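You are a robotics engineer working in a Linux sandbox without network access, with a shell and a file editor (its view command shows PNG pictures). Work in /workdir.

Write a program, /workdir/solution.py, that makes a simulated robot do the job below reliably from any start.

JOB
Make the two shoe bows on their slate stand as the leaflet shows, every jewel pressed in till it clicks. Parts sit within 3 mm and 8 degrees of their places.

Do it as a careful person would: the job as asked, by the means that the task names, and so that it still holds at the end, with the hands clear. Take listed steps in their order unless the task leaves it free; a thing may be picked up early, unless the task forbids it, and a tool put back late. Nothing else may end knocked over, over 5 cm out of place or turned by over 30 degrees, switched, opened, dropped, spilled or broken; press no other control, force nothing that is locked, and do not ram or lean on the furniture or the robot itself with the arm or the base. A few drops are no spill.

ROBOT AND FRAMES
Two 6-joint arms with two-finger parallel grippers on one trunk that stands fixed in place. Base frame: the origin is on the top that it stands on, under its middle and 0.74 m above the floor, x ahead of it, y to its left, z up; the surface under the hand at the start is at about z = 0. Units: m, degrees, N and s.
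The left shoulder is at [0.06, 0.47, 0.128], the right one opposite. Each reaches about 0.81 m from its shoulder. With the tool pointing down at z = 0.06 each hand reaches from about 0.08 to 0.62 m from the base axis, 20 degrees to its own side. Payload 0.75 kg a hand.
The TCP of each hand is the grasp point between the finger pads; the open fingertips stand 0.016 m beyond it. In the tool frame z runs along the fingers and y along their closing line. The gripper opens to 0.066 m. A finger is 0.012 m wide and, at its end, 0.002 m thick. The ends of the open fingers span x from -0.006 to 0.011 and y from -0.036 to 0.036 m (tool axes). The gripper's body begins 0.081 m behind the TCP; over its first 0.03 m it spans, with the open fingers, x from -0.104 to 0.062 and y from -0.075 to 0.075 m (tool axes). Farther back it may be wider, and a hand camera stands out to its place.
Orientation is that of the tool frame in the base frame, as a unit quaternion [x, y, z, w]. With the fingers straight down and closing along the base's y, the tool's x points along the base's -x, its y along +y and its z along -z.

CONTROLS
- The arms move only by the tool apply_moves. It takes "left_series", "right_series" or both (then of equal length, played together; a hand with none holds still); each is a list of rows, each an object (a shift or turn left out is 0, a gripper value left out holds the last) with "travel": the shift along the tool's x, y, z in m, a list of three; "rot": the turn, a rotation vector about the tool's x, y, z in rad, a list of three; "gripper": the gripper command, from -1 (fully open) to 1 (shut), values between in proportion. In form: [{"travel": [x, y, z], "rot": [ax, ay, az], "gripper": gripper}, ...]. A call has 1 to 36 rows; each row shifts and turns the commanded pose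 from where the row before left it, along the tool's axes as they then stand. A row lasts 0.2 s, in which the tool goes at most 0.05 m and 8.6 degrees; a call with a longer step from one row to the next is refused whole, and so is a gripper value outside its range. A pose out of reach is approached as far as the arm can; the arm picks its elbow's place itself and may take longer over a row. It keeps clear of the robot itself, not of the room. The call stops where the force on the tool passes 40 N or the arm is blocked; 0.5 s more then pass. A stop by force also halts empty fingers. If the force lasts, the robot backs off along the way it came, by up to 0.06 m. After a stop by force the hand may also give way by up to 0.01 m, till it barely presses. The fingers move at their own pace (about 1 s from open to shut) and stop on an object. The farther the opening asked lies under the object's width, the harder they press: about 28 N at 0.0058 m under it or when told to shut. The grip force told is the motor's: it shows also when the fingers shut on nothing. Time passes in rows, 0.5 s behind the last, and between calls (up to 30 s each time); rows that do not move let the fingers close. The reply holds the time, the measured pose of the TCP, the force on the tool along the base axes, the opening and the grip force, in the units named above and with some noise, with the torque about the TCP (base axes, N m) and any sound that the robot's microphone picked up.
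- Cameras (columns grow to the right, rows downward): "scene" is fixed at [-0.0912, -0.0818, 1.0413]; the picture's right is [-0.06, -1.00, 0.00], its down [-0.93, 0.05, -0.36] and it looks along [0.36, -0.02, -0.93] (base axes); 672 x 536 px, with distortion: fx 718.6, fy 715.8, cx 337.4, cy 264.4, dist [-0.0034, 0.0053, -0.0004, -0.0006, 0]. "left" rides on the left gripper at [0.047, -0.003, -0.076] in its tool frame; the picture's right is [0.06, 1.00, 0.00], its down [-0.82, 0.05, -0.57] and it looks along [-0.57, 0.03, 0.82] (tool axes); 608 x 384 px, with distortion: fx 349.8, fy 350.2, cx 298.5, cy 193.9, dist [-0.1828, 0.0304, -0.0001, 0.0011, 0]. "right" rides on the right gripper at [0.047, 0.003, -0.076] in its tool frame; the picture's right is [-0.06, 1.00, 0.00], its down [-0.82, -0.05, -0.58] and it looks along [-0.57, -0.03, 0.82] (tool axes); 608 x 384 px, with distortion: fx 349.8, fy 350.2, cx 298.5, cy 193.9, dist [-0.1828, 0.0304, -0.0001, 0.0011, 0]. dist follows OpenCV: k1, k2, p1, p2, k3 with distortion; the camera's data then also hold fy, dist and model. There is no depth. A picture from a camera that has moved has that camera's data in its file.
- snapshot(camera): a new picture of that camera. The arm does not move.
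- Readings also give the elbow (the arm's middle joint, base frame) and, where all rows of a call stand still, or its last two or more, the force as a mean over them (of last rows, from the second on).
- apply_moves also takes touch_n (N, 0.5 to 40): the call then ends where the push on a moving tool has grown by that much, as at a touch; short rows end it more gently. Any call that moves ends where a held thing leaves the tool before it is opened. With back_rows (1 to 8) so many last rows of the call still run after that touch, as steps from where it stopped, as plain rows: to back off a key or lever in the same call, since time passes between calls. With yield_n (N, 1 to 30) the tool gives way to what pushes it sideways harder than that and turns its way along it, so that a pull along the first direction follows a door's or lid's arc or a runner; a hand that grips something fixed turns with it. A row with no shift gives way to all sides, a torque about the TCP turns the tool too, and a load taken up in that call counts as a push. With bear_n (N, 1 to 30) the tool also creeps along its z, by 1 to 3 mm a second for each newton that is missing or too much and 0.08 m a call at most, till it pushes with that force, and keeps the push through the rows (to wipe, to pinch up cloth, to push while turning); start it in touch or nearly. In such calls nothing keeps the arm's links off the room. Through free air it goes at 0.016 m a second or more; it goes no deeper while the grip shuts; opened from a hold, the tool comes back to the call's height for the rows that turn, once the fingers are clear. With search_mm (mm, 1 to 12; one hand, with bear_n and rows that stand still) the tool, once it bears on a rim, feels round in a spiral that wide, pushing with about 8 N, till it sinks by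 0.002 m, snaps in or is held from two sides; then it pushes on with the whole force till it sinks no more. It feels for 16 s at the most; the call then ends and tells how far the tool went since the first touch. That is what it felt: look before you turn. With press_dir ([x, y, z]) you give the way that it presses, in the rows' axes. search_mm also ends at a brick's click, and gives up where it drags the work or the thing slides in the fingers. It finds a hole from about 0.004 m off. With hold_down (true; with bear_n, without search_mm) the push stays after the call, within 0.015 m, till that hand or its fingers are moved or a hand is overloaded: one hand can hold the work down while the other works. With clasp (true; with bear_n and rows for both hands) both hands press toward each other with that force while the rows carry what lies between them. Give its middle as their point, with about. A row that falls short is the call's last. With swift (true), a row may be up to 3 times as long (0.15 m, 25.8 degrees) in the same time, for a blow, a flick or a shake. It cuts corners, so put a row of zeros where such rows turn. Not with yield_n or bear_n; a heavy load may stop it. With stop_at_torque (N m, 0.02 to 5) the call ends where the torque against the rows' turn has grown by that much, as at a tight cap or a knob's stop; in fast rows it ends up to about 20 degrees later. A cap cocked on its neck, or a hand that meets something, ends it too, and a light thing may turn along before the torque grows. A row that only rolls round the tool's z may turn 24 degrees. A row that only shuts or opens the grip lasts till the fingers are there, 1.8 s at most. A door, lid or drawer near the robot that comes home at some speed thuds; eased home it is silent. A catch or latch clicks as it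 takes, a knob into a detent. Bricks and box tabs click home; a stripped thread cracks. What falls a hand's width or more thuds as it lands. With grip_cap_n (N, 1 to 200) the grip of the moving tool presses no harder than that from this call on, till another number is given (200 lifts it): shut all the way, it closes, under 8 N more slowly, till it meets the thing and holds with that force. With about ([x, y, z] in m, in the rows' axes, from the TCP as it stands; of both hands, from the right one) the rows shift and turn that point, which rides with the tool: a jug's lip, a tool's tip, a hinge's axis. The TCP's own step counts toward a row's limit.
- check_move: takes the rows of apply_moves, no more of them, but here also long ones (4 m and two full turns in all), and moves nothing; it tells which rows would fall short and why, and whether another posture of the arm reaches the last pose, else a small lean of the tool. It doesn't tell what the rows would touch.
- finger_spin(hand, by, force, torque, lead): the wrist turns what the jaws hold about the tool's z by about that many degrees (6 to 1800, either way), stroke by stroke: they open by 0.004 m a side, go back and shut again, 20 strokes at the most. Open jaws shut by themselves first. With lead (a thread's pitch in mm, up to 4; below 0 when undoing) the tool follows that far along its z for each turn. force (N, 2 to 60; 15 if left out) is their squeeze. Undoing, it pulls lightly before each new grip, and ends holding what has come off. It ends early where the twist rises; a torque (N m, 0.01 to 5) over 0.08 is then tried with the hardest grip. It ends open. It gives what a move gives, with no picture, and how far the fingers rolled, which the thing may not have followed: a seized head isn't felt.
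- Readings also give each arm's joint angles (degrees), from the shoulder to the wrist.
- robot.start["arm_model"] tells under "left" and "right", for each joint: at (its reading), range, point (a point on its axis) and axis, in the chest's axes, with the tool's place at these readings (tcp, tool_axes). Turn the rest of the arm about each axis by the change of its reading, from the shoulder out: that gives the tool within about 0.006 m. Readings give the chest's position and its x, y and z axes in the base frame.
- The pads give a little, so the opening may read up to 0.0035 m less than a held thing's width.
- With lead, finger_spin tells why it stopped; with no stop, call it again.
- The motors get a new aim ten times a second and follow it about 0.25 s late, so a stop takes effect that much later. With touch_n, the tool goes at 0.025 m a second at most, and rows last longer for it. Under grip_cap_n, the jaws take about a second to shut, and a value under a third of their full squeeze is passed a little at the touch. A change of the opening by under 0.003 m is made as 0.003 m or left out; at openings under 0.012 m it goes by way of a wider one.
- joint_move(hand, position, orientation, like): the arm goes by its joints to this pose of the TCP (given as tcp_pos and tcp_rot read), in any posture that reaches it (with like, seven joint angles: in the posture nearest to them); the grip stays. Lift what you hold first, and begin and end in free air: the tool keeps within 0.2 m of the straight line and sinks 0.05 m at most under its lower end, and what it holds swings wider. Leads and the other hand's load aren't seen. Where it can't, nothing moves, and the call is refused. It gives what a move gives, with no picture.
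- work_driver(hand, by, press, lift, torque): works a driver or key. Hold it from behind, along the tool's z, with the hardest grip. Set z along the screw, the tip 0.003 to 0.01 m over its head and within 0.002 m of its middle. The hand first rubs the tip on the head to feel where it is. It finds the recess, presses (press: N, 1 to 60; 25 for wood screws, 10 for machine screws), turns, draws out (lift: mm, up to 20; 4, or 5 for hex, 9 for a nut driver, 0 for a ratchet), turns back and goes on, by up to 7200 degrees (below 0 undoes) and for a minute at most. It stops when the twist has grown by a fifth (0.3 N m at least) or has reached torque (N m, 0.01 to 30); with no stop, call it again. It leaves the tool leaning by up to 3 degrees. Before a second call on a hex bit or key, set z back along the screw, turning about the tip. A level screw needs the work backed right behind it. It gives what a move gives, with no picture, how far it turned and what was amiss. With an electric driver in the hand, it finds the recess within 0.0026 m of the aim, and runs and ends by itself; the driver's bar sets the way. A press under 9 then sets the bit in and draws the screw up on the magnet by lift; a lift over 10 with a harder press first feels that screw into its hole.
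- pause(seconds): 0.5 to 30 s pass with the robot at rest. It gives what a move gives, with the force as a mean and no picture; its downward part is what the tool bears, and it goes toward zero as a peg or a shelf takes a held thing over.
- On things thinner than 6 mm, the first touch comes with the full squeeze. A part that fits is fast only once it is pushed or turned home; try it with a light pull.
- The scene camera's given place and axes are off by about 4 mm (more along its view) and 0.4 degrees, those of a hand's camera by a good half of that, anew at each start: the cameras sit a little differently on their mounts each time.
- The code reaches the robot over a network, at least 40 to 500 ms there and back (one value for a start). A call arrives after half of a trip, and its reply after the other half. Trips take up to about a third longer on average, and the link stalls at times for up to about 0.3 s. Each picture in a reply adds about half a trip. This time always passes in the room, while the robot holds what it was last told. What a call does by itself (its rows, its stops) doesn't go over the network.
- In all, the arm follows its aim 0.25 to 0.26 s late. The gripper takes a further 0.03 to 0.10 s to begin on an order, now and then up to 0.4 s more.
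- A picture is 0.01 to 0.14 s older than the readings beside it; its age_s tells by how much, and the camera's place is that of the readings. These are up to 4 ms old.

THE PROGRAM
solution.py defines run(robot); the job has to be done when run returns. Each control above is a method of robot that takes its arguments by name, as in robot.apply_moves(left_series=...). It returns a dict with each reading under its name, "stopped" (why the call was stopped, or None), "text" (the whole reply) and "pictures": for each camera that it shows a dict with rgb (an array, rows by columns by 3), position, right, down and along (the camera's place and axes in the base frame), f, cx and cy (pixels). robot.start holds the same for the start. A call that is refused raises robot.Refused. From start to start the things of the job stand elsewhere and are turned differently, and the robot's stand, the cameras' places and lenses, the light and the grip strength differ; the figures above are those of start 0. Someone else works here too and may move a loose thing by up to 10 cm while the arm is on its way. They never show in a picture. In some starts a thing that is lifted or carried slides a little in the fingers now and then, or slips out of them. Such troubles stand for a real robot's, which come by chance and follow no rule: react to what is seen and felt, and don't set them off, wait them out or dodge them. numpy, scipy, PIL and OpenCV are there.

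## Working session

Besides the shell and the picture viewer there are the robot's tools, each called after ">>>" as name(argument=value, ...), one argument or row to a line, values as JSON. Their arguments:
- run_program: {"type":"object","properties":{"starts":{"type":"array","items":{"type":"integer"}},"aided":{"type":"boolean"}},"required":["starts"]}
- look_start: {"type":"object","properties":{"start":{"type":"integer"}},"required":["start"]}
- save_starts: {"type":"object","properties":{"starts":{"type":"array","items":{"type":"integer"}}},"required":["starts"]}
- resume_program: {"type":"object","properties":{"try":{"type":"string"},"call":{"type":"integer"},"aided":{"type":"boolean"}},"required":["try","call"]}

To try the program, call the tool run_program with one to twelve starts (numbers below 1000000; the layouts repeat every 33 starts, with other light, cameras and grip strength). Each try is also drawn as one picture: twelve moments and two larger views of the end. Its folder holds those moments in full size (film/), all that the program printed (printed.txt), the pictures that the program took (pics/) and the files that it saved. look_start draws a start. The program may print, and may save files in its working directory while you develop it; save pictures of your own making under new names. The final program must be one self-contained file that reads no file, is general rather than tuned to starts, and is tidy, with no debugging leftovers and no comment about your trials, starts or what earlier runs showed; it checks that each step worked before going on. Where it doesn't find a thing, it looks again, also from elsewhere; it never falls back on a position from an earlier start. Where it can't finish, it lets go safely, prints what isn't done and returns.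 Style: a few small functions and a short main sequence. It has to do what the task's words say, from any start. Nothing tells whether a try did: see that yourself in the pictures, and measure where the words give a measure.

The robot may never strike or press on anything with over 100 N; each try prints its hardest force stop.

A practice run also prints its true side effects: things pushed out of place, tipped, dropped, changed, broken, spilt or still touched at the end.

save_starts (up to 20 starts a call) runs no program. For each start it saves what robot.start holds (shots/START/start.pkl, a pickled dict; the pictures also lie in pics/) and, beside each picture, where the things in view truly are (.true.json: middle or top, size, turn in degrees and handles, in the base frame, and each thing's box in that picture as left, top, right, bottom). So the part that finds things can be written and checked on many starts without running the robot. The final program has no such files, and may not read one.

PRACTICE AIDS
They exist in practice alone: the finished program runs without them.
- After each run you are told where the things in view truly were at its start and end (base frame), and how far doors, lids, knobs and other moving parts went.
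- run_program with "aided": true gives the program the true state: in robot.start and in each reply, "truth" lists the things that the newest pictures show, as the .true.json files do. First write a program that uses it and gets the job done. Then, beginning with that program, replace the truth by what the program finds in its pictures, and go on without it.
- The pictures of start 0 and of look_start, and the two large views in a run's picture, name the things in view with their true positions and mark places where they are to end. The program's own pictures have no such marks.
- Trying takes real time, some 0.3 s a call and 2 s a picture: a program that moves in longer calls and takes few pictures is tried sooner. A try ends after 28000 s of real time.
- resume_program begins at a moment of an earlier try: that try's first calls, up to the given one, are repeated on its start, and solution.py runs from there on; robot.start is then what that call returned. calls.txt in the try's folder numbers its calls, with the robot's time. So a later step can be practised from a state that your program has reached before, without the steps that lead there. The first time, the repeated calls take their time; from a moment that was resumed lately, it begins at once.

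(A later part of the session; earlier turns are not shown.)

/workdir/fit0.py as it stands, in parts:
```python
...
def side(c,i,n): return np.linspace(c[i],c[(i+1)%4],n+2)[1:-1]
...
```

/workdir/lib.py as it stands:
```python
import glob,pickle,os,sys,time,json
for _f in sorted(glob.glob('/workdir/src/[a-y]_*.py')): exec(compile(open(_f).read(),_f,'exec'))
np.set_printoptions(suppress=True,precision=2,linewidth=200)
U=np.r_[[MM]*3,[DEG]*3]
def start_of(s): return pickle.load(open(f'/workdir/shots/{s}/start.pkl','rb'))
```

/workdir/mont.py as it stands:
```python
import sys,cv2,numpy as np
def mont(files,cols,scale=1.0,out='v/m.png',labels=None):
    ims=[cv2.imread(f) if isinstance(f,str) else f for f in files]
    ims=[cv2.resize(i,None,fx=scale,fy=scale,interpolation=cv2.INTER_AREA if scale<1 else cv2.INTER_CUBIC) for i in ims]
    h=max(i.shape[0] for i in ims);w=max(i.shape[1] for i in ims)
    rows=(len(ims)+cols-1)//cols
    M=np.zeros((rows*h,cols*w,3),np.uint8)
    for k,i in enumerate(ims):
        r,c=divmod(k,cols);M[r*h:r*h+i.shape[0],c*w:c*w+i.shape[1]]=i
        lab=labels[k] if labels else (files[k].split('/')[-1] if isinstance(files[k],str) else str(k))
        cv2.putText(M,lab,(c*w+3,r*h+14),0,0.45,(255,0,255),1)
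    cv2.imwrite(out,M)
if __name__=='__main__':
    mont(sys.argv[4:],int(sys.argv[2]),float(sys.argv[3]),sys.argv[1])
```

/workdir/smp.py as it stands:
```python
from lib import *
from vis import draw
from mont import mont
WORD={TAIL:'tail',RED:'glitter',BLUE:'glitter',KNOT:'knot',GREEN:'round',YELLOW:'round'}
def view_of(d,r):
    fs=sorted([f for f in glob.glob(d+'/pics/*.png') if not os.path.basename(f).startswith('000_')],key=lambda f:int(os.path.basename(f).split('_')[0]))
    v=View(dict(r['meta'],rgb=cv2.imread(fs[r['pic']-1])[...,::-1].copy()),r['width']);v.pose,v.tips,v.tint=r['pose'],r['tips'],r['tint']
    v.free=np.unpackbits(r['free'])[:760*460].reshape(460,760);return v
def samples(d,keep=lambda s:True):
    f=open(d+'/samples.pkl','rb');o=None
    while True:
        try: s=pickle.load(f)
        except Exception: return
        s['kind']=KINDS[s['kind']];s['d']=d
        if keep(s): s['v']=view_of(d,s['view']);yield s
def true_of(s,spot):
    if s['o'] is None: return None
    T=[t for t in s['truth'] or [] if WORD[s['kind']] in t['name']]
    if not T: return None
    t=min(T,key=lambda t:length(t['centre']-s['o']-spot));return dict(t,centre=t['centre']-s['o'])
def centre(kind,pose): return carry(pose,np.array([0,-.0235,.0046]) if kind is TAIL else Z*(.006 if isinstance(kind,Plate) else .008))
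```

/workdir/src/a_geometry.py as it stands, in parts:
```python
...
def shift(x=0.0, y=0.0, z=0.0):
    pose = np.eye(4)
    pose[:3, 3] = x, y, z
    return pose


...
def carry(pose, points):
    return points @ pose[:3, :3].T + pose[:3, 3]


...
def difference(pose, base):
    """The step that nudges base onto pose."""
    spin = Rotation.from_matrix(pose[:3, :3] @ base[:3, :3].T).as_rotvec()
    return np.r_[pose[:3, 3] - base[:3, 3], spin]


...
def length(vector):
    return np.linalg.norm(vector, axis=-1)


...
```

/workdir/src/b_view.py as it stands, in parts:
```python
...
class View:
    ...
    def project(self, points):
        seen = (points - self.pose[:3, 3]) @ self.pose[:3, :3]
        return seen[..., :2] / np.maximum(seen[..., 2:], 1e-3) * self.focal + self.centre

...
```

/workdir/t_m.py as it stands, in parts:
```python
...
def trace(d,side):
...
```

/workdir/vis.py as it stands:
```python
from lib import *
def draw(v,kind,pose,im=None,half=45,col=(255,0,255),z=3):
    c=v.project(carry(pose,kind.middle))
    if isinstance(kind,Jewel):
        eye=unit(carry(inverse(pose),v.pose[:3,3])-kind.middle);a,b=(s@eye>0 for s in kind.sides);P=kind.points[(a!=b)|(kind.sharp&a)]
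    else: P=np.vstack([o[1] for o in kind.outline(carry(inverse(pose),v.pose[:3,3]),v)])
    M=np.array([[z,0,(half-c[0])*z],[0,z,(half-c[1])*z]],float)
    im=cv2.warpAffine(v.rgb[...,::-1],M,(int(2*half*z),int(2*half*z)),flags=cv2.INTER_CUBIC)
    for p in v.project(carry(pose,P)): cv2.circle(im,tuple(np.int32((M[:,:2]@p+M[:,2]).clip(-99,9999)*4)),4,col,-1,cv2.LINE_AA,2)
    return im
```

View /workdir/v/m.png

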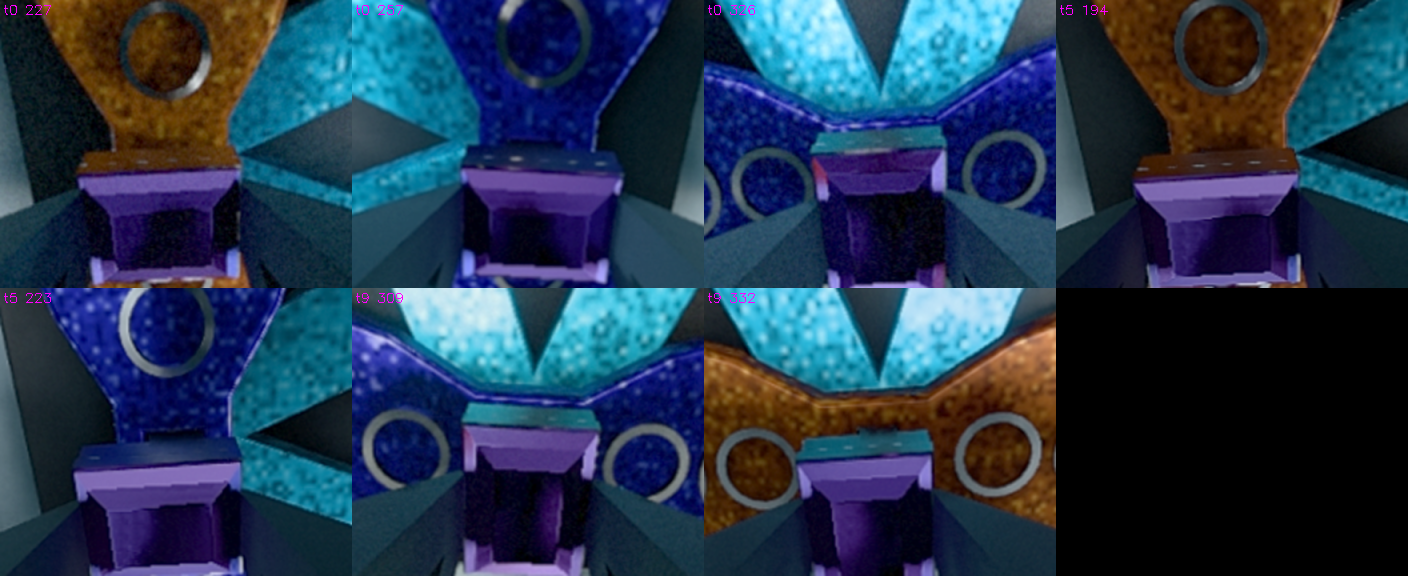

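```bash
cd /workdir; cat > t_v.py <<'E'
from smp import *
ims=[];labs=[]
for d in sorted(glob.glob('runs/017_start*')):
    for s in samples(d,lambda s:s['tag']=='follow' and s['kind'] in(RED,BLUE,TAIL) and s['caller']=='w' and s['view']['width']>.06 and round(s['guess'][2,3]/MM) in(31,22)):
            v=s['v'];im=np.uint8(255*(v.rgb[...,::-1]/255.)**.7).copy();g=s['guess']
            c=v.project(carry(g,Z*.01)).astype(int)
            crop=cv2.resize(im[max(0,c[1]-50):c[1]+50,c[0]-55:c[0]+55],None,fx=3,fy=3,interpolation=cv2.INTER_CUBIC)
            ims.append(crop);labs.append('%s %d'%(d[-2:],s['n']))
ims=[i for i,l in zip(ims,labs)];mont(ims[:15],5,.8,'v/m.png',labs[:15])
E
python3 t_v.py
```

```text
(no output)
```

View /workdir/v/m.png

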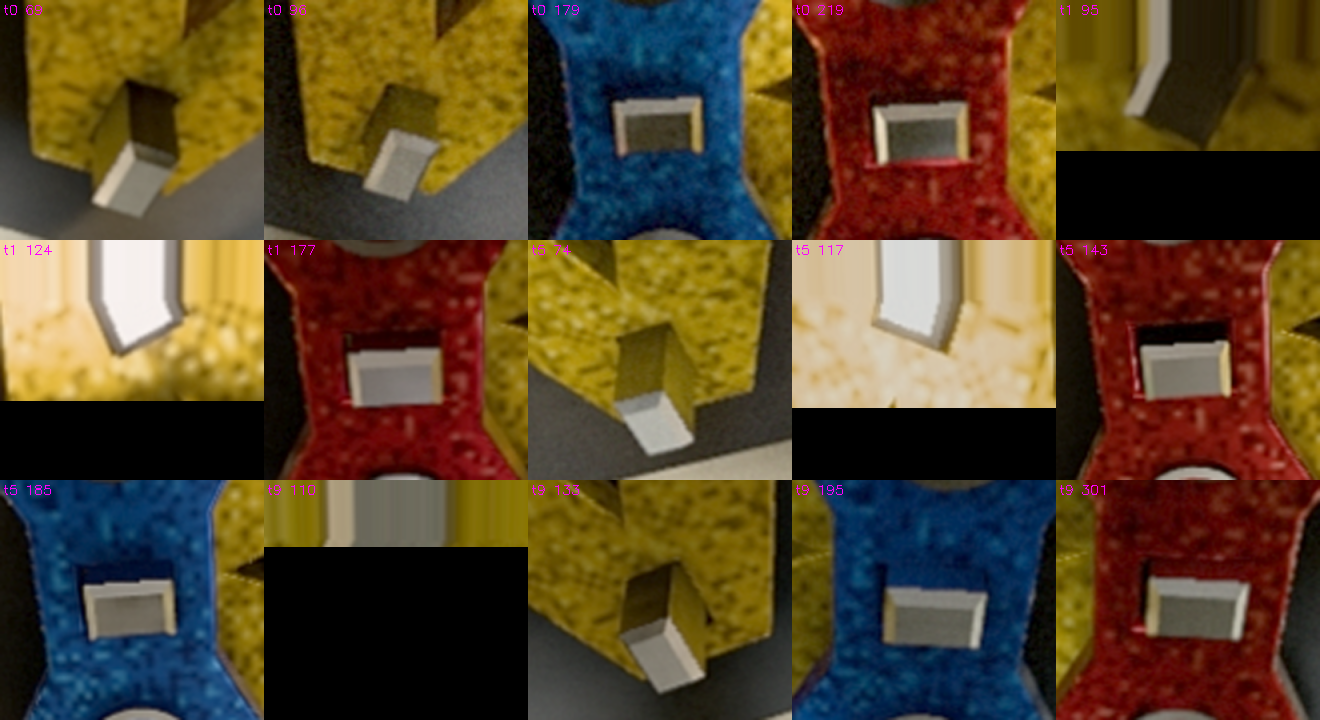

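```bash
cd /workdir; cat > t_c.py <<'E'
from lib import *
from t_m import trace
for d in sorted(glob.glob('runs/017_start*')):
  for side in('right','left'):
    T=[t for t in trace(d,side) if t[2]];seq=[]
    for a,b in zip(T,T[1:]):
        dc=difference(b[6],a[6])[:3]/MM;dr=difference(b[7]@shift(z=.016),a[7]@shift(z=.016))[:3]/MM
        if length(dc[:2])<.3 and dc[2]<-.2:
            if not seq: seq.append('%s %s %d el%.0f F0 %.1f:'%(d[-2:],side[0],b[0],a[4][2],a[5][2]))
            seq.append('%.1f>%.1f(%.0f)'%(-dc[2],-dr[2],b[5][2]))
        else:
            if len(seq)>3: print(*seq[:9])
            seq=[]
E
python3 t_c.py | cut -c1-170
```

```text
t0 r 89 el98 F0 1.4: 10.8>11.5(2) 18.0>17.2(5) 0.9>0.5(11)
t0 r 234 el93 F0 1.2: 1.0>0.4(7) 1.5>0.1(10) 1.5>0.1(13) 1.5>0.1(17) 1.5>0.1(18) 1.5>0.7(20)
t0 r 339 el48 F0 1.7: 1.5>0.3(7) 1.5>0.2(12) 1.5>0.1(13) 1.5>0.0(14) 1.5>0.1(16) 1.5>0.1(16) 1.5>0.9(14)
t0 r 368 el97 F0 2.3: 5.8>5.6(2) 1.5>1.4(3) 1.5>0.1(8) 1.5>0.1(11) 1.5>0.2(16) 1.5>0.7(16) 1.5>1.1(17)
t0 r 396 el83 F0 1.5: 6.2>5.8(5) 1.5>-0.0(9) 1.5>0.1(11) 1.5>0.2(13) 1.5>0.0(15) 1.5>0.3(18) 1.5>0.1(17) 1.5>0.3(18)
t0 r 481 el82 F0 1.8: 7.5>7.0(4) 1.5>0.1(10) 1.5>0.0(14) 1.5>0.0(14) 1.5>0.1(15) 1.5>0.2(17) 1.5>0.1(19) 1.5>-0.1(20)
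t0 l 61 el50 F0 1.6: 9.7>9.4(2) 19.8>18.5(8) 1.1>-0.0(9) 1.1>0.1(12)
t0 l 150 el71 F0 1.0: 7.3>6.1(7) 1.2>-0.0(9) 1.2>0.1(10)
t1 r 114 el86 F0 1.8: 0.3>0.3(2) 9.4>8.8(2) 0.8>2.1(2) 17.6>16.6(6) 1.2>0.8(6)
t1 r 170 el39 F0 1.6: 7.9>5.1(2) 3.1>3.4(2) 9.7>7.9(11)
t1 l 68 el69 F0 1.7: 9.7>6.9(7) 3.1>1.6(6) 1.5>1.2(7)
t1 l 88 el64 F0 0.8: 11.2>11.5(2) 17.2>14.3(6) 4.0>1.4(14)
t5 r 109 el123 F0 2.0: 8.7>8.2(3) 0.9>1.0(3) 18.6>18.1(4) 0.8>0.2(6)
t5 r 136 el78 F0 0.8: 8.2>7.5(2) 10.7>9.6(8) 1.2>-0.0(11)
t5 r 176 el109 F0 2.2: 0.3>0.8(1) 8.5>8.3(2) 10.4>9.4(5) 1.3>0.1(12)
t5 r 207 el109 F0 2.3: 9.8>9.5(4) 1.5>0.1(9) 1.5>0.2(14) 1.5>1.0(15)
t5 r 236 el78 F0 2.4: 8.8>7.9(3) 1.2>0.2(7) 1.0>-0.0(8) 1.5>0.1(12) 1.5>0.2(14) 1.5>0.2(15) 1.5>0.8(17)
t5 r 265 el112 F0 1.7: 6.2>5.9(4) 1.5>0.1(10) 1.5>0.3(13) 1.5>-0.0(17) 1.5>0.1(18) 1.5>0.6(23) 1.5>0.2(23) 1.5>0.6(24)
t5 r 346 el113 F0 1.9: 6.0>5.7(2) 1.5>1.5(4) 1.5>0.1(7) 1.5>0.1(10) 1.5>1.0(13)
t5 r 370 el97 F0 1.0: 7.1>5.8(2) 1.3>0.1(4) 1.2>0.1(8)
t5 r 444 el61 F0 1.6: 6.2>5.7(0) 1.5>2.2(2) 1.5>0.2(4) 1.5>0.1(7) 1.5>0.1(13) 1.5>0.1(14) 1.5>0.8(14)
t5 r 476 el105 F0 1.2: 5.9>5.4(2) 0.9>0.4(6) 1.5>0.1(12) 1.5>0.0(16) 1.5>0.0(18) 1.5>0.2(21) 1.5>0.1(21) 1.5>0.2(24)
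t5 r 559 el108 F0 1.6: 5.5>3.9(8) 1.8>0.1(13) 1.5>0.2(15) 1.5>0.1(17) 1.5>0.1(20) 1.5>0.2(22) 1.5>0.2(25)
t5 l 67 el35 F0 2.4: 9.1>9.2(1) 18.9>18.4(1) 0.9>0.4(5)
t5 l 152 el48 F0 2.2: 7.7>6.3(9) 1.4>0.1(9) 1.4>-0.0(10)
t9 r 125 el71 F0 1.9: 8.7>9.1(1) 19.0>17.2(3) 1.7>0.7(4) 1.0>0.1(9)
t9 r 256 el45 F0 1.2: 8.1>6.8(5) 1.3>0.1(7) 1.2>0.3(11)
t9 r 337 el71 F0 1.6: 8.6>7.6(2) 1.2>0.5(4) 1.5>0.1(8) 1.5>0.1(13) 1.5>0.1(14) 1.5>-0.0(15) 1.5>0.1(17) 1.5>1.0(17)
t9 r 362 el78 F0 1.2: 7.6>7.1(2) 1.5>1.9(2) 1.5>0.2(4) 1.5>0.2(11) 1.5>-0.0(11) 1.5>0.1(14) 1.5>0.3(15) 1.5>0.8(17)
t9 r 385 el65 F0 2.3: 5.6>4.5(0) 1.4>1.4(4) 1.5>0.2(8) 1.5>-0.0(10) 1.5>0.2(11) 1.5>0.2(12) 1.5>0.1(14) 1.5>0.1(16)
t9 r 423 el35 F0 1.6: 7.9>8.0(1) 1.5>1.1(8) 1.5>-0.0(11) 1.5>-0.0(10) 1.5>0.1(12) 1.5>-0.0(13) 1.5>0.1(14) 1.5>-0.0(14)
t9 r 566 el83 F0 1.3: 6.5>6.4(2) 1.5>0.8(3) 1.5>0.1(8) 1.5>0.2(13) 1.5>0.1(14) 1.5>0.2(15) 1.5>0.1(16) 1.5>0.7(17)
t9 r 603 el42 F0 2.3: 6.8>7.3(2) 1.5>1.1(2) 1.5>0.2(8) 1.5>0.0(10) 1.5>0.4(14) 1.5>0.0(13) 1.5>0.0(13) 1.5>0.8(15)
t9 l 102 el76 F0 1.9: 8.0>6.4(2) 1.1>1.6(1) 19.3>16.2(7) 2.5>0.1(10)
t9 l 188 el38 F0 -0.2: 9.2>6.7(2) 2.5>2.1(2) 10.4>9.5(8)
t9 l 294 el87 F0 1.9: 9.5>8.8(1) 10.7>9.4(8) 1.4>0.2(12)
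t9 l 315 el80 F0 1.5: 9.6>7.5(8) 2.0>0.1(12) 1.5>0.2(16) 1.5>0.8(16)
t9 l 462 el85 F0 1.3: 6.2>5.7(6) 1.5>0.2(9) 1.5>0.1(12) 1.5>1.2(13)
t9 l 481 el90 F0 2.2: 5.3>4.8(0) 1.5>0.9(4) 1.5>0.1(8) 1.5>0.2(14) 1.5>0.2(13) 1.5>1.1(12) 1.5>0.7(13) 1.5>0.2(15)
t9 l 640 el71 F0 2.3: 5.8>4.6(9) 1.5>0.1(9) 1.5>0.1(13) 1.5>1.1(11)
t9 l 671 el90 F0 2.3: 5.5>5.3(2) 1.5>0.9(6) 1.5>0.1(10) 1.5>0.2(15) 1.5>0.2(17) 1.5>-0.1(16) 1.5>0.8(19)
```

```bash
cd /workdir; cat > t_l.py <<'E'
from lib import *
from t_m import trace
for d in sorted(glob.glob('runs/017_start*')):
  for side in('right','left'):
    T=[t for t in trace(d,side) if t[2]];R=[[[],[]] for _ in range(6)]
    for a,b in zip(T,T[1:]):
        if abs(b[5][2])>5 or b[0]>200: continue
        path=np.vstack([a[3][-1:],b[3]]);st=np.diff(path,axis=0);lag=path[-1]-b[4]
        for j in range(6):
            s=st[:,j][abs(st[:,j])>1e-2]
            if len(s)==0: continue
            sg=np.sign(s[-1]);k=np.argmax(np.r_[np.sign(s[::-1])!=sg,True]);run=abs(s[::-1][:k].sum())
            if run>1.2 and abs(lag[j])<6 and abs(b[4][j]-a[4][j])>.3: R[j][int(sg>0)].append(lag[j])
    print(d[-2:],side[0],' | '.join('%5.2f %5.2f'%(np.median(a or [9]),np.median(b or [9])) for a,b in R))
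E
python3 t_l.py
```

```text
t0 r -0.07  0.27 | -0.40  0.52 | -0.53  0.27 | -0.62  0.18 | -0.06  0.10 |  0.34  0.52
t0 l -0.17 -0.11 | -0.84  0.52 |  0.05  0.96 | -0.30  0.04 | -1.87 -1.91 | -0.05  0.13
t1 r -0.03  0.22 | -0.41  0.56 | -0.91  0.18 | -0.26 -0.31 | -0.05  0.58 |  0.01  0.47
t1 l -0.01  0.16 | -0.75  0.35 | -0.09  0.99 | -0.63 -0.18 | -1.78 -1.12 |  0.12  0.58
t5 r  0.01  0.29 | -0.34  0.64 | -0.67  0.07 | -0.79 -0.16 | -0.10  0.48 |  0.14  0.49
t5 l -0.12  0.15 | -1.19 -0.07 |  0.39  1.39 | -0.45 -0.21 | -2.32 -0.36 | -0.22  0.47
t9 r  0.17  0.18 | -0.42  0.72 | -0.87 -0.03 | -0.42 -0.32 |  0.07  0.46 |  0.26  0.53
t9 l -0.23  0.14 | -0.71  0.48 | -0.15  1.12 | -0.89 -0.33 | -1.95 -1.58 |  0.24  0.85
```

```bash
cd /workdir; python3 t_h.py runs/017_start0 runs/017_start5 runs/017_start9 runs/018_start9 | cut -c1-150 | awk 'NF' | awk '{print}' | cut -d'|' -f1,2,3 | sed 's/  */ /g' | head -150
```

```text
t0 227 knot z62 x -0.4 y-0.0 sc1.02 2nd0.63 | x -0.4 y-0.0 sc0.93 2nd0.67 | true [ 0.7 0.6 -0. ] shown 1.00
t0 229 knot z50 x -0.4 y-0.0 sc1.08 2nd0.61 | x -0.6 y-0.0 sc0.96 2nd0.55 | true [ 0.3 -0.5 0.3] shown 1.00
t0 232 knot z50 x -0.4 y 0.2 sc1.10 2nd0.68 | x -0.5 y 0.2 sc0.98 2nd0.62 | true [ 0.4 0.4 -0.1] shown 1.00
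t0 257 knot z62 x 0.8 y-0.0 sc0.89 2nd0.61 | x 0.9 y-0.0 sc0.75 2nd0.54 | true [-0.3 -0.3 2.9] shown 1.00
t0 259 knot z50 x 0.6 y-0.0 sc0.87 2nd0.46 | x 0.8 y-0.0 sc0.80 2nd0.48 | true [-0.5 -0.1 3.1] shown 1.00
t0 261 knot z50 x 0.8 y-0.0 sc0.89 2nd0.52 | x 0.9 y-0.0 sc0.81 2nd0.48 | true [-0.1 0.5 2.9] shown 1.00
t0 266 knot z50 x 0.7 y-0.0 sc0.89 2nd0.51 | x 0.9 y-0.0 sc0.80 2nd0.50 | true [-0.7 -0.1 2.7] shown 1.00
t0 268 knot z50 x 0.8 y-0.0 sc0.91 2nd0.53 | x 0.9 y-0.0 sc0.80 2nd0.50 | true [-0.1 0.3 2.6] shown 1.00
t0 270 knot z49 x 5.1 y-0.2 sc-0.44 2nd-0.44 | x 4.7 y 1.0 sc-0.30 2nd-0.30 | true [0.2 0.2 2.5] shown 0.00
t0 326 knot z63 x 0.2 y-0.0 sc1.03 2nd0.43 | x -0.1 y-0.2 sc0.90 2nd0.39 | true [ 1.1 -0.3 -0.3] shown 0.94
t0 329 knot z50 x 0.1 y-0.0 sc1.03 2nd0.72 | x -0.1 y-0.2 sc0.96 2nd0.64 | true [ 1.3 -0.9 0.2] shown 0.94
t0 332 knot z50 x -0.0 y-0.0 sc1.04 2nd0.58 | x -0.1 y-0.2 sc0.92 2nd0.55 | true [ 1.2 -0.7 -0.4] shown 0.94
t0 335 knot z50 x -0.0 y-0.0 sc1.05 2nd0.63 | x -0.1 y-0.0 sc0.94 2nd0.61 | true [ 1.1 -0.9 -0. ] shown 0.94
t0 337 knot z51 x 0.1 y-0.0 sc1.05 2nd0.57 | x -0.0 y-0.0 sc0.91 2nd0.53 | true [ 0.9 -0.1 0.3] shown 0.94
t0 359 green z60 x -0.3 y-0.2 sc1.25 2nd0.73 | x -0.6 y-0.4 sc1.16 2nd0.66 | true [0.2 0.1 0.7] shown 0.60
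t0 361 green z50 x -0.7 y-0.4 sc1.26 2nd0.76 | x -0.8 y-0.4 sc1.18 2nd0.73 | true [0.4 0. 0.6] shown 0.60
t0 363 green z49 x -0.5 y-0.4 sc1.25 2nd0.78 | x -0.7 y-0.6 sc1.14 2nd0.68 | true [ 0.6 -0.2 0.6] shown 0.60
t0 365 green z48 x -0.5 y-0.4 sc1.25 2nd0.70 | x -0.9 y-0.2 sc1.12 2nd0.57 | true [0.3 0. 0. ] shown 0.60
t0 367 green z48 x -0.4 y-0.6 sc1.26 2nd0.76 | x -0.7 y-0.6 sc1.16 2nd0.64 | true [-0. 0. 0.5] shown 0.60
t0 387 green z59 x -0.9 y-0.0 sc1.09 2nd1.07 | x -1.1 y-0.0 sc1.05 2nd0.62 | true [0.1 0.4 0.1] shown 0.60
t0 389 green z49 x 6.9 y-0.0 sc1.31 2nd1.20 | x 6.8 y-0.0 sc1.08 2nd0.96 | true [-0.4 0.3 0.2] shown 0.60
t0 391 green z48 x -0.8 y-0.2 sc1.00 2nd0.65 | x -0.9 y-0.2 sc1.04 2nd0.58 | true [ 0.6 -0.1 0.3] shown 0.60
t0 393 green z48 x -0.9 y-0.4 sc0.99 2nd0.37 | x -1.0 y-0.0 sc0.95 2nd0.56 | true [-0.2 0.1 -0.2] shown 0.60
t0 395 green z49 x -0.7 y-0.0 sc0.95 2nd0.52 | x -1.1 y-0.2 sc1.01 2nd0.57 | true [-0.1 -0.4 -0.3] shown 0.60
t0 409 green z38 x -3.4 y-1.0 sc0.61 2nd0.36 | x -3.3 y-1.0 sc0.77 2nd0.50 | true [ 0.8 0.5 -5.1] shown 0.28
t0 467 green z61 x 0.1 y-0.2 sc1.09 2nd0.99 | x 0.1 y-0.2 sc1.04 2nd0.62 | true [ 1.3 -0. 0.2] shown 0.64
t0 472 green z47 x 5.0 y 1.0 sc1.32 2nd1.19 | x 7.0 y-0.2 sc1.04 2nd0.96 | true [1.2 0.5 0.4] shown 0.64
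t0 476 green z48 x 0.2 y-0.0 sc1.01 2nd0.88 | x 0.2 y-0.2 sc0.98 2nd0.64 | true [0.6 0.2 0.1] shown 0.64
t0 478 green z47 x 0.4 y-0.2 sc1.04 2nd0.59 | x 0.1 y-0.2 sc0.97 2nd0.60 | true [ 0.7 -0.4 0.2] shown 0.64
t0 480 green z50 x -0.0 y-0.2 sc1.05 2nd0.55 | x 0.1 y-0.2 sc1.00 2nd0.56 | true [ 0.9 -0.3 -0.1] shown 0.64
t0 493 green z38 x -1.9 y 0.2 sc0.46 2nd0.25 | x -1.8 y-0.0 sc0.61 2nd0.42 | true [ 2.1 -0.2 -4.6] shown 0.28
t5 194 knot z63 x -0.0 y-0.0 sc1.28 2nd0.79 | x -0.2 y-0.2 sc1.15 2nd0.70 | true [ 0.1 -0.4 0.6] shown 1.00
t5 197 knot z49 x -0.0 y-0.2 sc1.30 2nd0.78 | x -0.2 y-0.2 sc1.15 2nd0.71 | true [-0.2 -0.6 0.4] shown 1.00
t5 201 knot z50 x -0.0 y-0.0 sc1.32 2nd0.78 | x -0.2 y-0.2 sc1.17 2nd0.71 | true [ 0.2 -0.8 -0.2] shown 1.00
t5 203 knot z50 x -0.0 y-0.2 sc1.28 2nd0.78 | x -0.2 y-0.2 sc1.13 2nd0.69 | true [-0.1 -0.3 0.5] shown 1.00
t5 206 knot z51 x 0.1 y-0.0 sc1.29 2nd0.81 | x -0.2 y-0.2 sc1.15 2nd0.70 | true [-0.3 -0.5 -0.3] shown 1.00
t5 223 knot z64 x -0.4 y-0.2 sc1.34 2nd0.83 | x -0.5 y-0.4 sc1.18 2nd0.83 | true [ 0.6 -0.9 -0.1] shown 1.00
t5 226 knot z49 x -0.2 y-0.0 sc1.35 2nd0.76 | x -0.3 y-0.2 sc1.16 2nd0.81 | true [-0.3 -0.1 0.2] shown 1.00
t5 231 knot z50 x -0.3 y-0.2 sc1.32 2nd0.75 | x -0.5 y-0.2 sc1.14 2nd0.83 | true [-0. -0.1 -0.2] shown 1.00
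t5 233 knot z49 x -0.3 y-0.2 sc1.38 2nd0.76 | x -0.3 y-0.2 sc1.20 2nd0.82 | true [-0.1 -0.4 -0. ] shown 1.00
t5 235 knot z50 x -0.2 y-0.2 sc1.37 2nd0.76 | x -0.5 y-0.2 sc1.18 2nd0.85 | true [ 0.7 -0.5 -0.4] shown 1.00
t5 255 green z61 x -1.3 y-0.0 sc1.46 2nd0.85 | x -1.4 y-0.4 sc1.44 2nd1.03 | true [-0.6 -0.4 -0.5] shown 0.63
t5 257 green z49 x -1.6 y-0.0 sc1.48 2nd0.97 | x -1.7 y-0.4 sc1.40 2nd1.08 | true [-1.5 -0.9 0.1] shown 0.63
t5 259 green z49 x -1.5 y-0.4 sc1.48 2nd1.00 | x -1.8 y-0.4 sc1.41 2nd1.01 | true [-0.7 -0.6 -0.1] shown 0.63
t5 261 green z49 x -1.5 y-0.0 sc1.53 2nd0.97 | x -1.8 y-0.0 sc1.40 2nd0.96 | true [-1.4 -0.4 0.5] shown 0.63
t5 264 green z49 x -1.5 y 0.2 sc1.52 2nd0.95 | x -1.9 y 0.4 sc1.39 2nd0.95 | true [-0.7 0.1 -0.3] shown 0.63
t5 274 green z41 x 2.9 y-0.2 sc0.00 2nd-0.08 | x 2.8 y-0.0 sc-0.02 2nd-0.16 | true [-0.7 -0.8 -1.7] shown 0.24
t5 333 green z58 x -1.2 y-0.4 sc1.45 2nd0.87 | x -1.2 y-0.4 sc1.46 2nd1.08 | true [-0.8 -0.4 0.5] shown 0.59
t5 336 green z48 x -1.3 y-0.0 sc1.56 2nd1.02 | x -1.5 y-0.0 sc1.58 2nd1.15 | true [-0.8 0.2 0.1] shown 0.59
t5 339 green z49 x -1.3 y-0.0 sc1.62 2nd1.04 | x -1.6 y-0.0 sc1.57 2nd1.08 | true [-1.4 -0.6 0. ] shown 0.59
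t5 343 green z49 x -1.3 y-0.0 sc1.65 2nd1.00 | x -1.7 y-0.0 sc1.57 2nd1.06 | true [-0.3 0.1 -0.1] shown 0.59
t5 345 green z48 x -1.3 y-0.0 sc1.56 2nd1.03 | x -1.5 y-0.4 sc1.54 2nd1.17 | true [-1.4 -0. 0.3] shown 0.59
t5 363 green z59 x -0.3 y-0.0 sc1.49 2nd1.19 | x -0.7 y-0.0 sc1.34 2nd1.11 | true [ 0.2 -0.2 -0.3] shown 0.63
t5 366 green z49 x -0.1 y-0.4 sc1.53 2nd0.72 | x -0.3 y-0.4 sc1.39 2nd0.69 | true [-0.3 -0.6 0.8] shown 0.62
t5 428 green z59 x 0.2 y 0.2 sc1.29 2nd1.24 | x -0.0 y-0.0 sc1.12 2nd0.86 | true [ 0.7 -0.7 -0.6] shown 0.66
t5 432 green z48 x 0.1 y 0.2 sc1.28 2nd1.15 | x -0.3 y-0.2 sc1.12 2nd0.84 | true [ 0.4 -0.5 -0.5] shown 0.66
t5 435 green z49 x -0.0 y 0.2 sc1.33 2nd1.21 | x -0.3 y-0.2 sc1.12 2nd0.89 | true [ 0.7 -0.9 -1. ] shown 0.66
t5 440 green z48 x 2.8 y 0.6 sc1.29 2nd1.23 | x -0.2 y-1.0 sc1.09 2nd0.92 | true [ 0.5 -0.9 -0.8] shown 0.66
t5 443 green z49 x 0.1 y-1.0 sc1.28 2nd1.24 | x -0.1 y-1.0 sc1.13 2nd0.88 | true [ 0.4 -0.7 -0.2] shown 0.66
t5 464 green z58 x -0.3 y 0.2 sc1.62 2nd1.08 | x -0.5 y-0.0 sc1.48 2nd1.03 | true [ 0.1 0. -0.6] shown 0.64
t5 467 green z49 x -0.3 y-0.0 sc1.61 2nd1.03 | x -0.4 y-0.2 sc1.40 2nd0.80 | true [ 0.4 -0.1 -0.5] shown 0.64
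t5 471 green z48 x -0.3 y-0.0 sc1.61 2nd0.88 | x -0.4 y-0.0 sc1.43 2nd0.83 | true [-0.3 -0.9 0.1] shown 0.64
t5 473 green z49 x -0.3 y-0.0 sc1.55 2nd1.02 | x -0.4 y-0.0 sc1.42 2nd0.85 | true [-0.3 -0.6 -0.4] shown 0.64
t5 475 green z48 x -0.3 y-0.0 sc1.55 2nd0.86 | x -0.4 y-0.0 sc1.42 2nd0.87 | true [-0.2 -0.3 -0.9] shown 0.64
t5 486 green z41 x 3.9 y-0.2 sc0.06 2nd-0.04 | x 3.8 y 0.2 sc0.14 2nd-0.14 | true [ 0.6 -0.8 -1.5] shown 0.11
t5 546 green z59 x -0.4 y 0.2 sc1.46 2nd1.24 | x -0.5 y-0.0 sc1.47 2nd1.10 | true [-0.5 0.1 0.1] shown 0.58
t5 549 green z49 x -0.3 y 0.2 sc1.56 2nd0.87 | x -0.4 y-0.0 sc1.49 2nd0.93 | true [ 0.4 -0.3 0.7] shown 0.58
t5 553 green z47 x -0.3 y-0.2 sc1.57 2nd0.88 | x -0.3 y-0.0 sc1.42 2nd0.93 | true [-0.8 -0.4 -0.1] shown 0.58
t5 555 green z47 x -0.4 y 0.2 sc1.58 2nd0.83 | x -0.4 y-0.0 sc1.44 2nd0.88 | true [-0.3 -0.2 0.1] shown 0.58
t5 558 green z47 x -0.4 y 0.2 sc1.57 2nd0.81 | x -0.4 y 0.2 sc1.43 2nd0.88 | true [-0.6 -0.1 0.2] shown 0.58
t5 567 green z42 x 1.5 y 0.4 sc-0.03 2nd-0.10 | x 6.2 y 1.0 sc0.14 2nd-0.15 | true [ 0. 0. -0.6] shown 0.08
t9 309 knot z62 x 1.6 y-0.0 sc1.25 2nd0.60 | x 1.4 y-0.0 sc1.03 2nd0.57 | true [ 1.4 -0.3 1.3] shown 0.95
t9 314 knot z51 x 1.4 y-0.0 sc1.31 2nd0.76 | x 1.3 y-0.0 sc1.09 2nd0.72 | true [ 1.9 -0.5 1.6] shown 0.95
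t9 332 knot z63 x -0.8 y-0.0 sc1.27 2nd0.64 | x -0.9 y-0.2 sc1.04 2nd0.57 | true [-0.4 -0.1 0.3] shown 0.96
t9 336 knot z50 x -1.0 y-0.2 sc1.35 2nd0.68 | x -1.0 y-0.2 sc1.09 2nd0.63 | true [-0.4 0.3 -0.4] shown 0.96
t9 357 green z59 x 0.3 y-0.0 sc1.20 2nd0.82 | x 0.2 y-0.2 sc1.17 2nd0.77 | true [0.3 0.2 0.4] shown 0.61
t9 359 green z48 x 0.5 y-0.8 sc1.33 2nd0.96 | x -0.4 y-0.0 sc1.16 2nd0.85 | true [ 0.6 -0. 0.7] shown 0.61
t9 361 green z51 x 0.4 y-0.4 sc1.08 2nd0.92 | x -0.3 y-0.0 sc1.14 2nd0.82 | true [-0. 0.2 -0.2] shown 0.61
t9 382 green z61 x -0.2 y-0.2 sc1.24 2nd0.97 | x -0.3 y-0.2 sc1.26 2nd0.80 | true [ 0.3 0.5 -0.1] shown 0.60
t9 384 green z47 x 0.2 y-0.0 sc1.16 2nd1.03 | x -0.0 y-0.2 sc1.02 2nd0.68 | true [0.3 0.3 0.1] shown 0.60
t9 409 green z59 x -0.2 y-0.8 sc1.31 2nd0.63 | x -0.3 y-0.8 sc1.30 2nd0.83 | true [ 0.3 0.1 -0.1] shown 0.58
t9 414 green z50 x -0.1 y-1.0 sc1.42 2nd0.92 | x -0.5 y-1.0 sc1.36 2nd1.04 | true [-0.7 -0.3 -0.3] shown 0.58
t9 416 green z47 x -0.0 y-0.2 sc1.46 2nd0.95 | x -0.5 y-1.0 sc1.39 2nd1.05 | true [-0.3 -0.3 0.3] shown 0.58
t9 422 green z50 x -0.1 y-0.4 sc1.49 2nd0.93 | x -0.7 y-0.6 sc1.39 2nd0.99 | true [0.5 0.1 0.2] shown 0.58
t9 449 green z60 x 1.1 y-0.2 sc1.33 2nd0.95 | x 0.9 y-0.0 sc1.17 2nd0.90 | true [0.5 0. 1.8] shown 0.63
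t9 451 green z48 x 1.0 y-0.0 sc1.39 2nd1.19 | x 0.4 y-0.0 sc1.17 2nd0.84 | true [ 0.3 -0.3 0.9] shown 0.63
t9 454 green z48 x 1.1 y-0.0 sc1.44 2nd1.22 | x 0.7 y-0.0 sc1.20 2nd0.93 | true [ 0.1 -0. 1.8] shown 0.63
t9 457 green z49 x 7.0 y-1.0 sc1.38 2nd1.37 | x 0.3 y-0.0 sc1.24 2nd0.92 | true [-0. -0.6 1.2] shown 0.63
t9 461 green z49 x 1.0 y-0.2 sc1.44 2nd1.32 | x 0.5 y-0.0 sc1.21 2nd0.87 | true [ 0.6 -0.8 1.7] shown 0.63
t9 478 yello z61 x 1.0 y 0.2 sc0.98 2nd0.59 | x 0.7 y 0.6 sc0.86 2nd0.54 | true [ 1. 0.2 -0.5] shown 0.82
t9 480 yello z47 x 1.1 y 0.2 sc1.08 2nd0.93 | x 0.6 y 0.6 sc0.95 2nd0.72 | true [ 1.2 -0. 0. ] shown 0.82
t9 491 yello z38 x 2.5 y 1.0 sc0.46 2nd0.45 | x 6.0 y-0.4 sc0.36 2nd0.14 | true [ 1.5 -0.2 -4.5] shown 0.17
t9 548 yello z59 x 0.2 y-0.2 sc1.19 2nd0.77 | x -0.1 y-0.6 sc1.07 2nd0.75 | true [0.3 0.6 0.2] shown 0.82
t9 551 yello z47 x 0.2 y-0.4 sc1.29 2nd1.06 | x -0.2 y-0.6 sc1.07 2nd0.75 | true [0.8 0.2 0.3] shown 0.82
t9 556 yello z47 x 0.1 y-0.4 sc1.17 2nd0.97 | x -0.2 y-0.6 sc1.05 2nd0.72 | true [ 0.2 -0.4 0.1] shown 0.82
t9 561 yello z48 x 0.2 y-0.6 sc1.24 2nd0.82 | x -0.1 y-0.6 sc1.06 2nd0.71 | true [0.6 0.6 0.3] shown 0.82
t9 565 yello z49 x 0.1 y-0.4 sc1.15 2nd0.92 | x -0.2 y-0.6 sc1.06 2nd0.72 | true [ 0.2 0. -0.2] shown 0.82
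t9 586 yello z59 x -0.2 y 0.2 sc1.17 2nd0.96 | x -0.3 y-0.0 sc0.98 2nd0.69 | true [-0.5 0.1 -0.2] shown 0.82
t9 589 yello z49 x -0.2 y 0.2 sc1.08 2nd0.82 | x -0.6 y-0.4 sc0.92 2nd0.55 | true [ 0.4 0.2 -0.9] shown 0.82
t9 592 yello z48 x -0.2 y 0.2 sc1.12 2nd1.01 | x -0.5 y-0.2 sc0.91 2nd0.69 | true [ 0.2 0. -0.4] shown 0.82
t9 595 yello z48 x -0.2 y 0.4 sc1.03 2nd0.80 | x -0.5 y-0.0 sc0.88 2nd0.51 | true [ 0.2 -0. -1. ] shown 0.82
t9 602 yello z49 x -0.3 y 0.2 sc1.04 2nd0.93 | x -0.5 y-0.0 sc0.91 2nd0.64 | true [ 0.5 -0.2 -0.8] shown 0.82
t9 624 yello z61 x 0.3 y-0.2 sc0.74 2nd0.65 | x -0.4 y-0.0 sc0.81 2nd0.49 | true [ 0.8 -0.7 0.5] shown 0.81
t9 627 yello z50 x -0.7 y-0.2 sc0.86 2nd0.82 | x -0.6 y-0.2 sc0.90 2nd0.67 | true [ 0.3 -0.3 0.7] shown 0.81
t9 632 yello z50 x 0.4 y 0.6 sc0.89 2nd0.71 | x -0.4 y-0.2 sc0.89 2nd0.63 | true [ 0.9 -0.6 -0.1] shown 0.81
t9 637 yello z47 x 1.7 y 0.2 sc1.09 2nd0.90 | x 1.2 y-0.4 sc0.91 2nd0.71 | true [ 0.8 -0.8 2.9] shown 0.81
t9 639 yello z49 x 1.8 y-0.2 sc1.12 2nd0.92 | x 1.2 y-0.4 sc0.89 2nd0.65 | true [ 1.3 -0.5 2.7] shown 0.81
t9 656 yello z62 x 1.4 y-0.0 sc1.00 2nd0.69 | x 0.8 y 0.2 sc0.85 2nd0.59 | true [ 1.2 -0.5 0.9] shown 0.81
t9 658 yello z48 x 1.7 y 0.2 sc0.97 2nd0.96 | x 0.6 y 0.4 sc0.87 2nd0.73 | true [ 1.2 -0.2 0.7] shown 0.81
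t9 662 yello z48 x 1.5 y 0.2 sc0.95 2nd0.92 | x 0.6 y 0.4 sc0.86 2nd0.69 | true [ 0.9 0. -0.1] shown 0.81
t9 665 yello z48 x 1.5 y-0.0 sc0.96 2nd0.88 | x 0.6 y 0.4 sc0.85 2nd0.68 | true [ 1.3 -0.3 -0.2] shown 0.81
t9 670 yello z47 x 1.4 y 0.2 sc0.97 2nd0.95 | x 0.7 y 0.4 sc0.88 2nd0.73 | true [ 0.9 -0.8 0.5] shown 0.81
t9 8 green z59 x 7.0 y-1.0 sc1.33 2nd0.58 | x 7.0 y-0.8 sc0.97 2nd0.28 | true [1.2 1.1 0.1] shown 0.62
t9 56 green z60 x 4.4 y-0.4 sc-1.35 2nd-1.39 | x 4.4 y-0.8 sc-1.31 2nd-1.32 | true [ 1.8 0.4 -0.4] shown 0.61
t9 58 green z60 x 0.2 y-0.0 sc1.22 2nd0.75 | x 0.1 y-0.2 sc1.19 2nd0.78 | true [1.7 0.8 0.3] shown 0.61
t9 77 green z61 x -7.0 y 1.0 sc-1.22 2nd-1.24 | x -5.4 y 1.0 sc-1.16 2nd-1.18 | true [0.5 1.1 0.3] shown 0.64
t9 81 green z57 x 0.5 y-0.2 sc1.32 2nd0.86 | x 0.2 y-0.2 sc1.37 2nd0.98 | true [ 0.4 1.1 -0. ] shown 0.64
t9 115 yello z61 x 6.7 y 1.0 sc-0.96 2nd-1.02 | x 6.7 y 1.0 sc-1.00 2nd-1.05 | true [ 0.7 1. -0.3] shown 0.82
```

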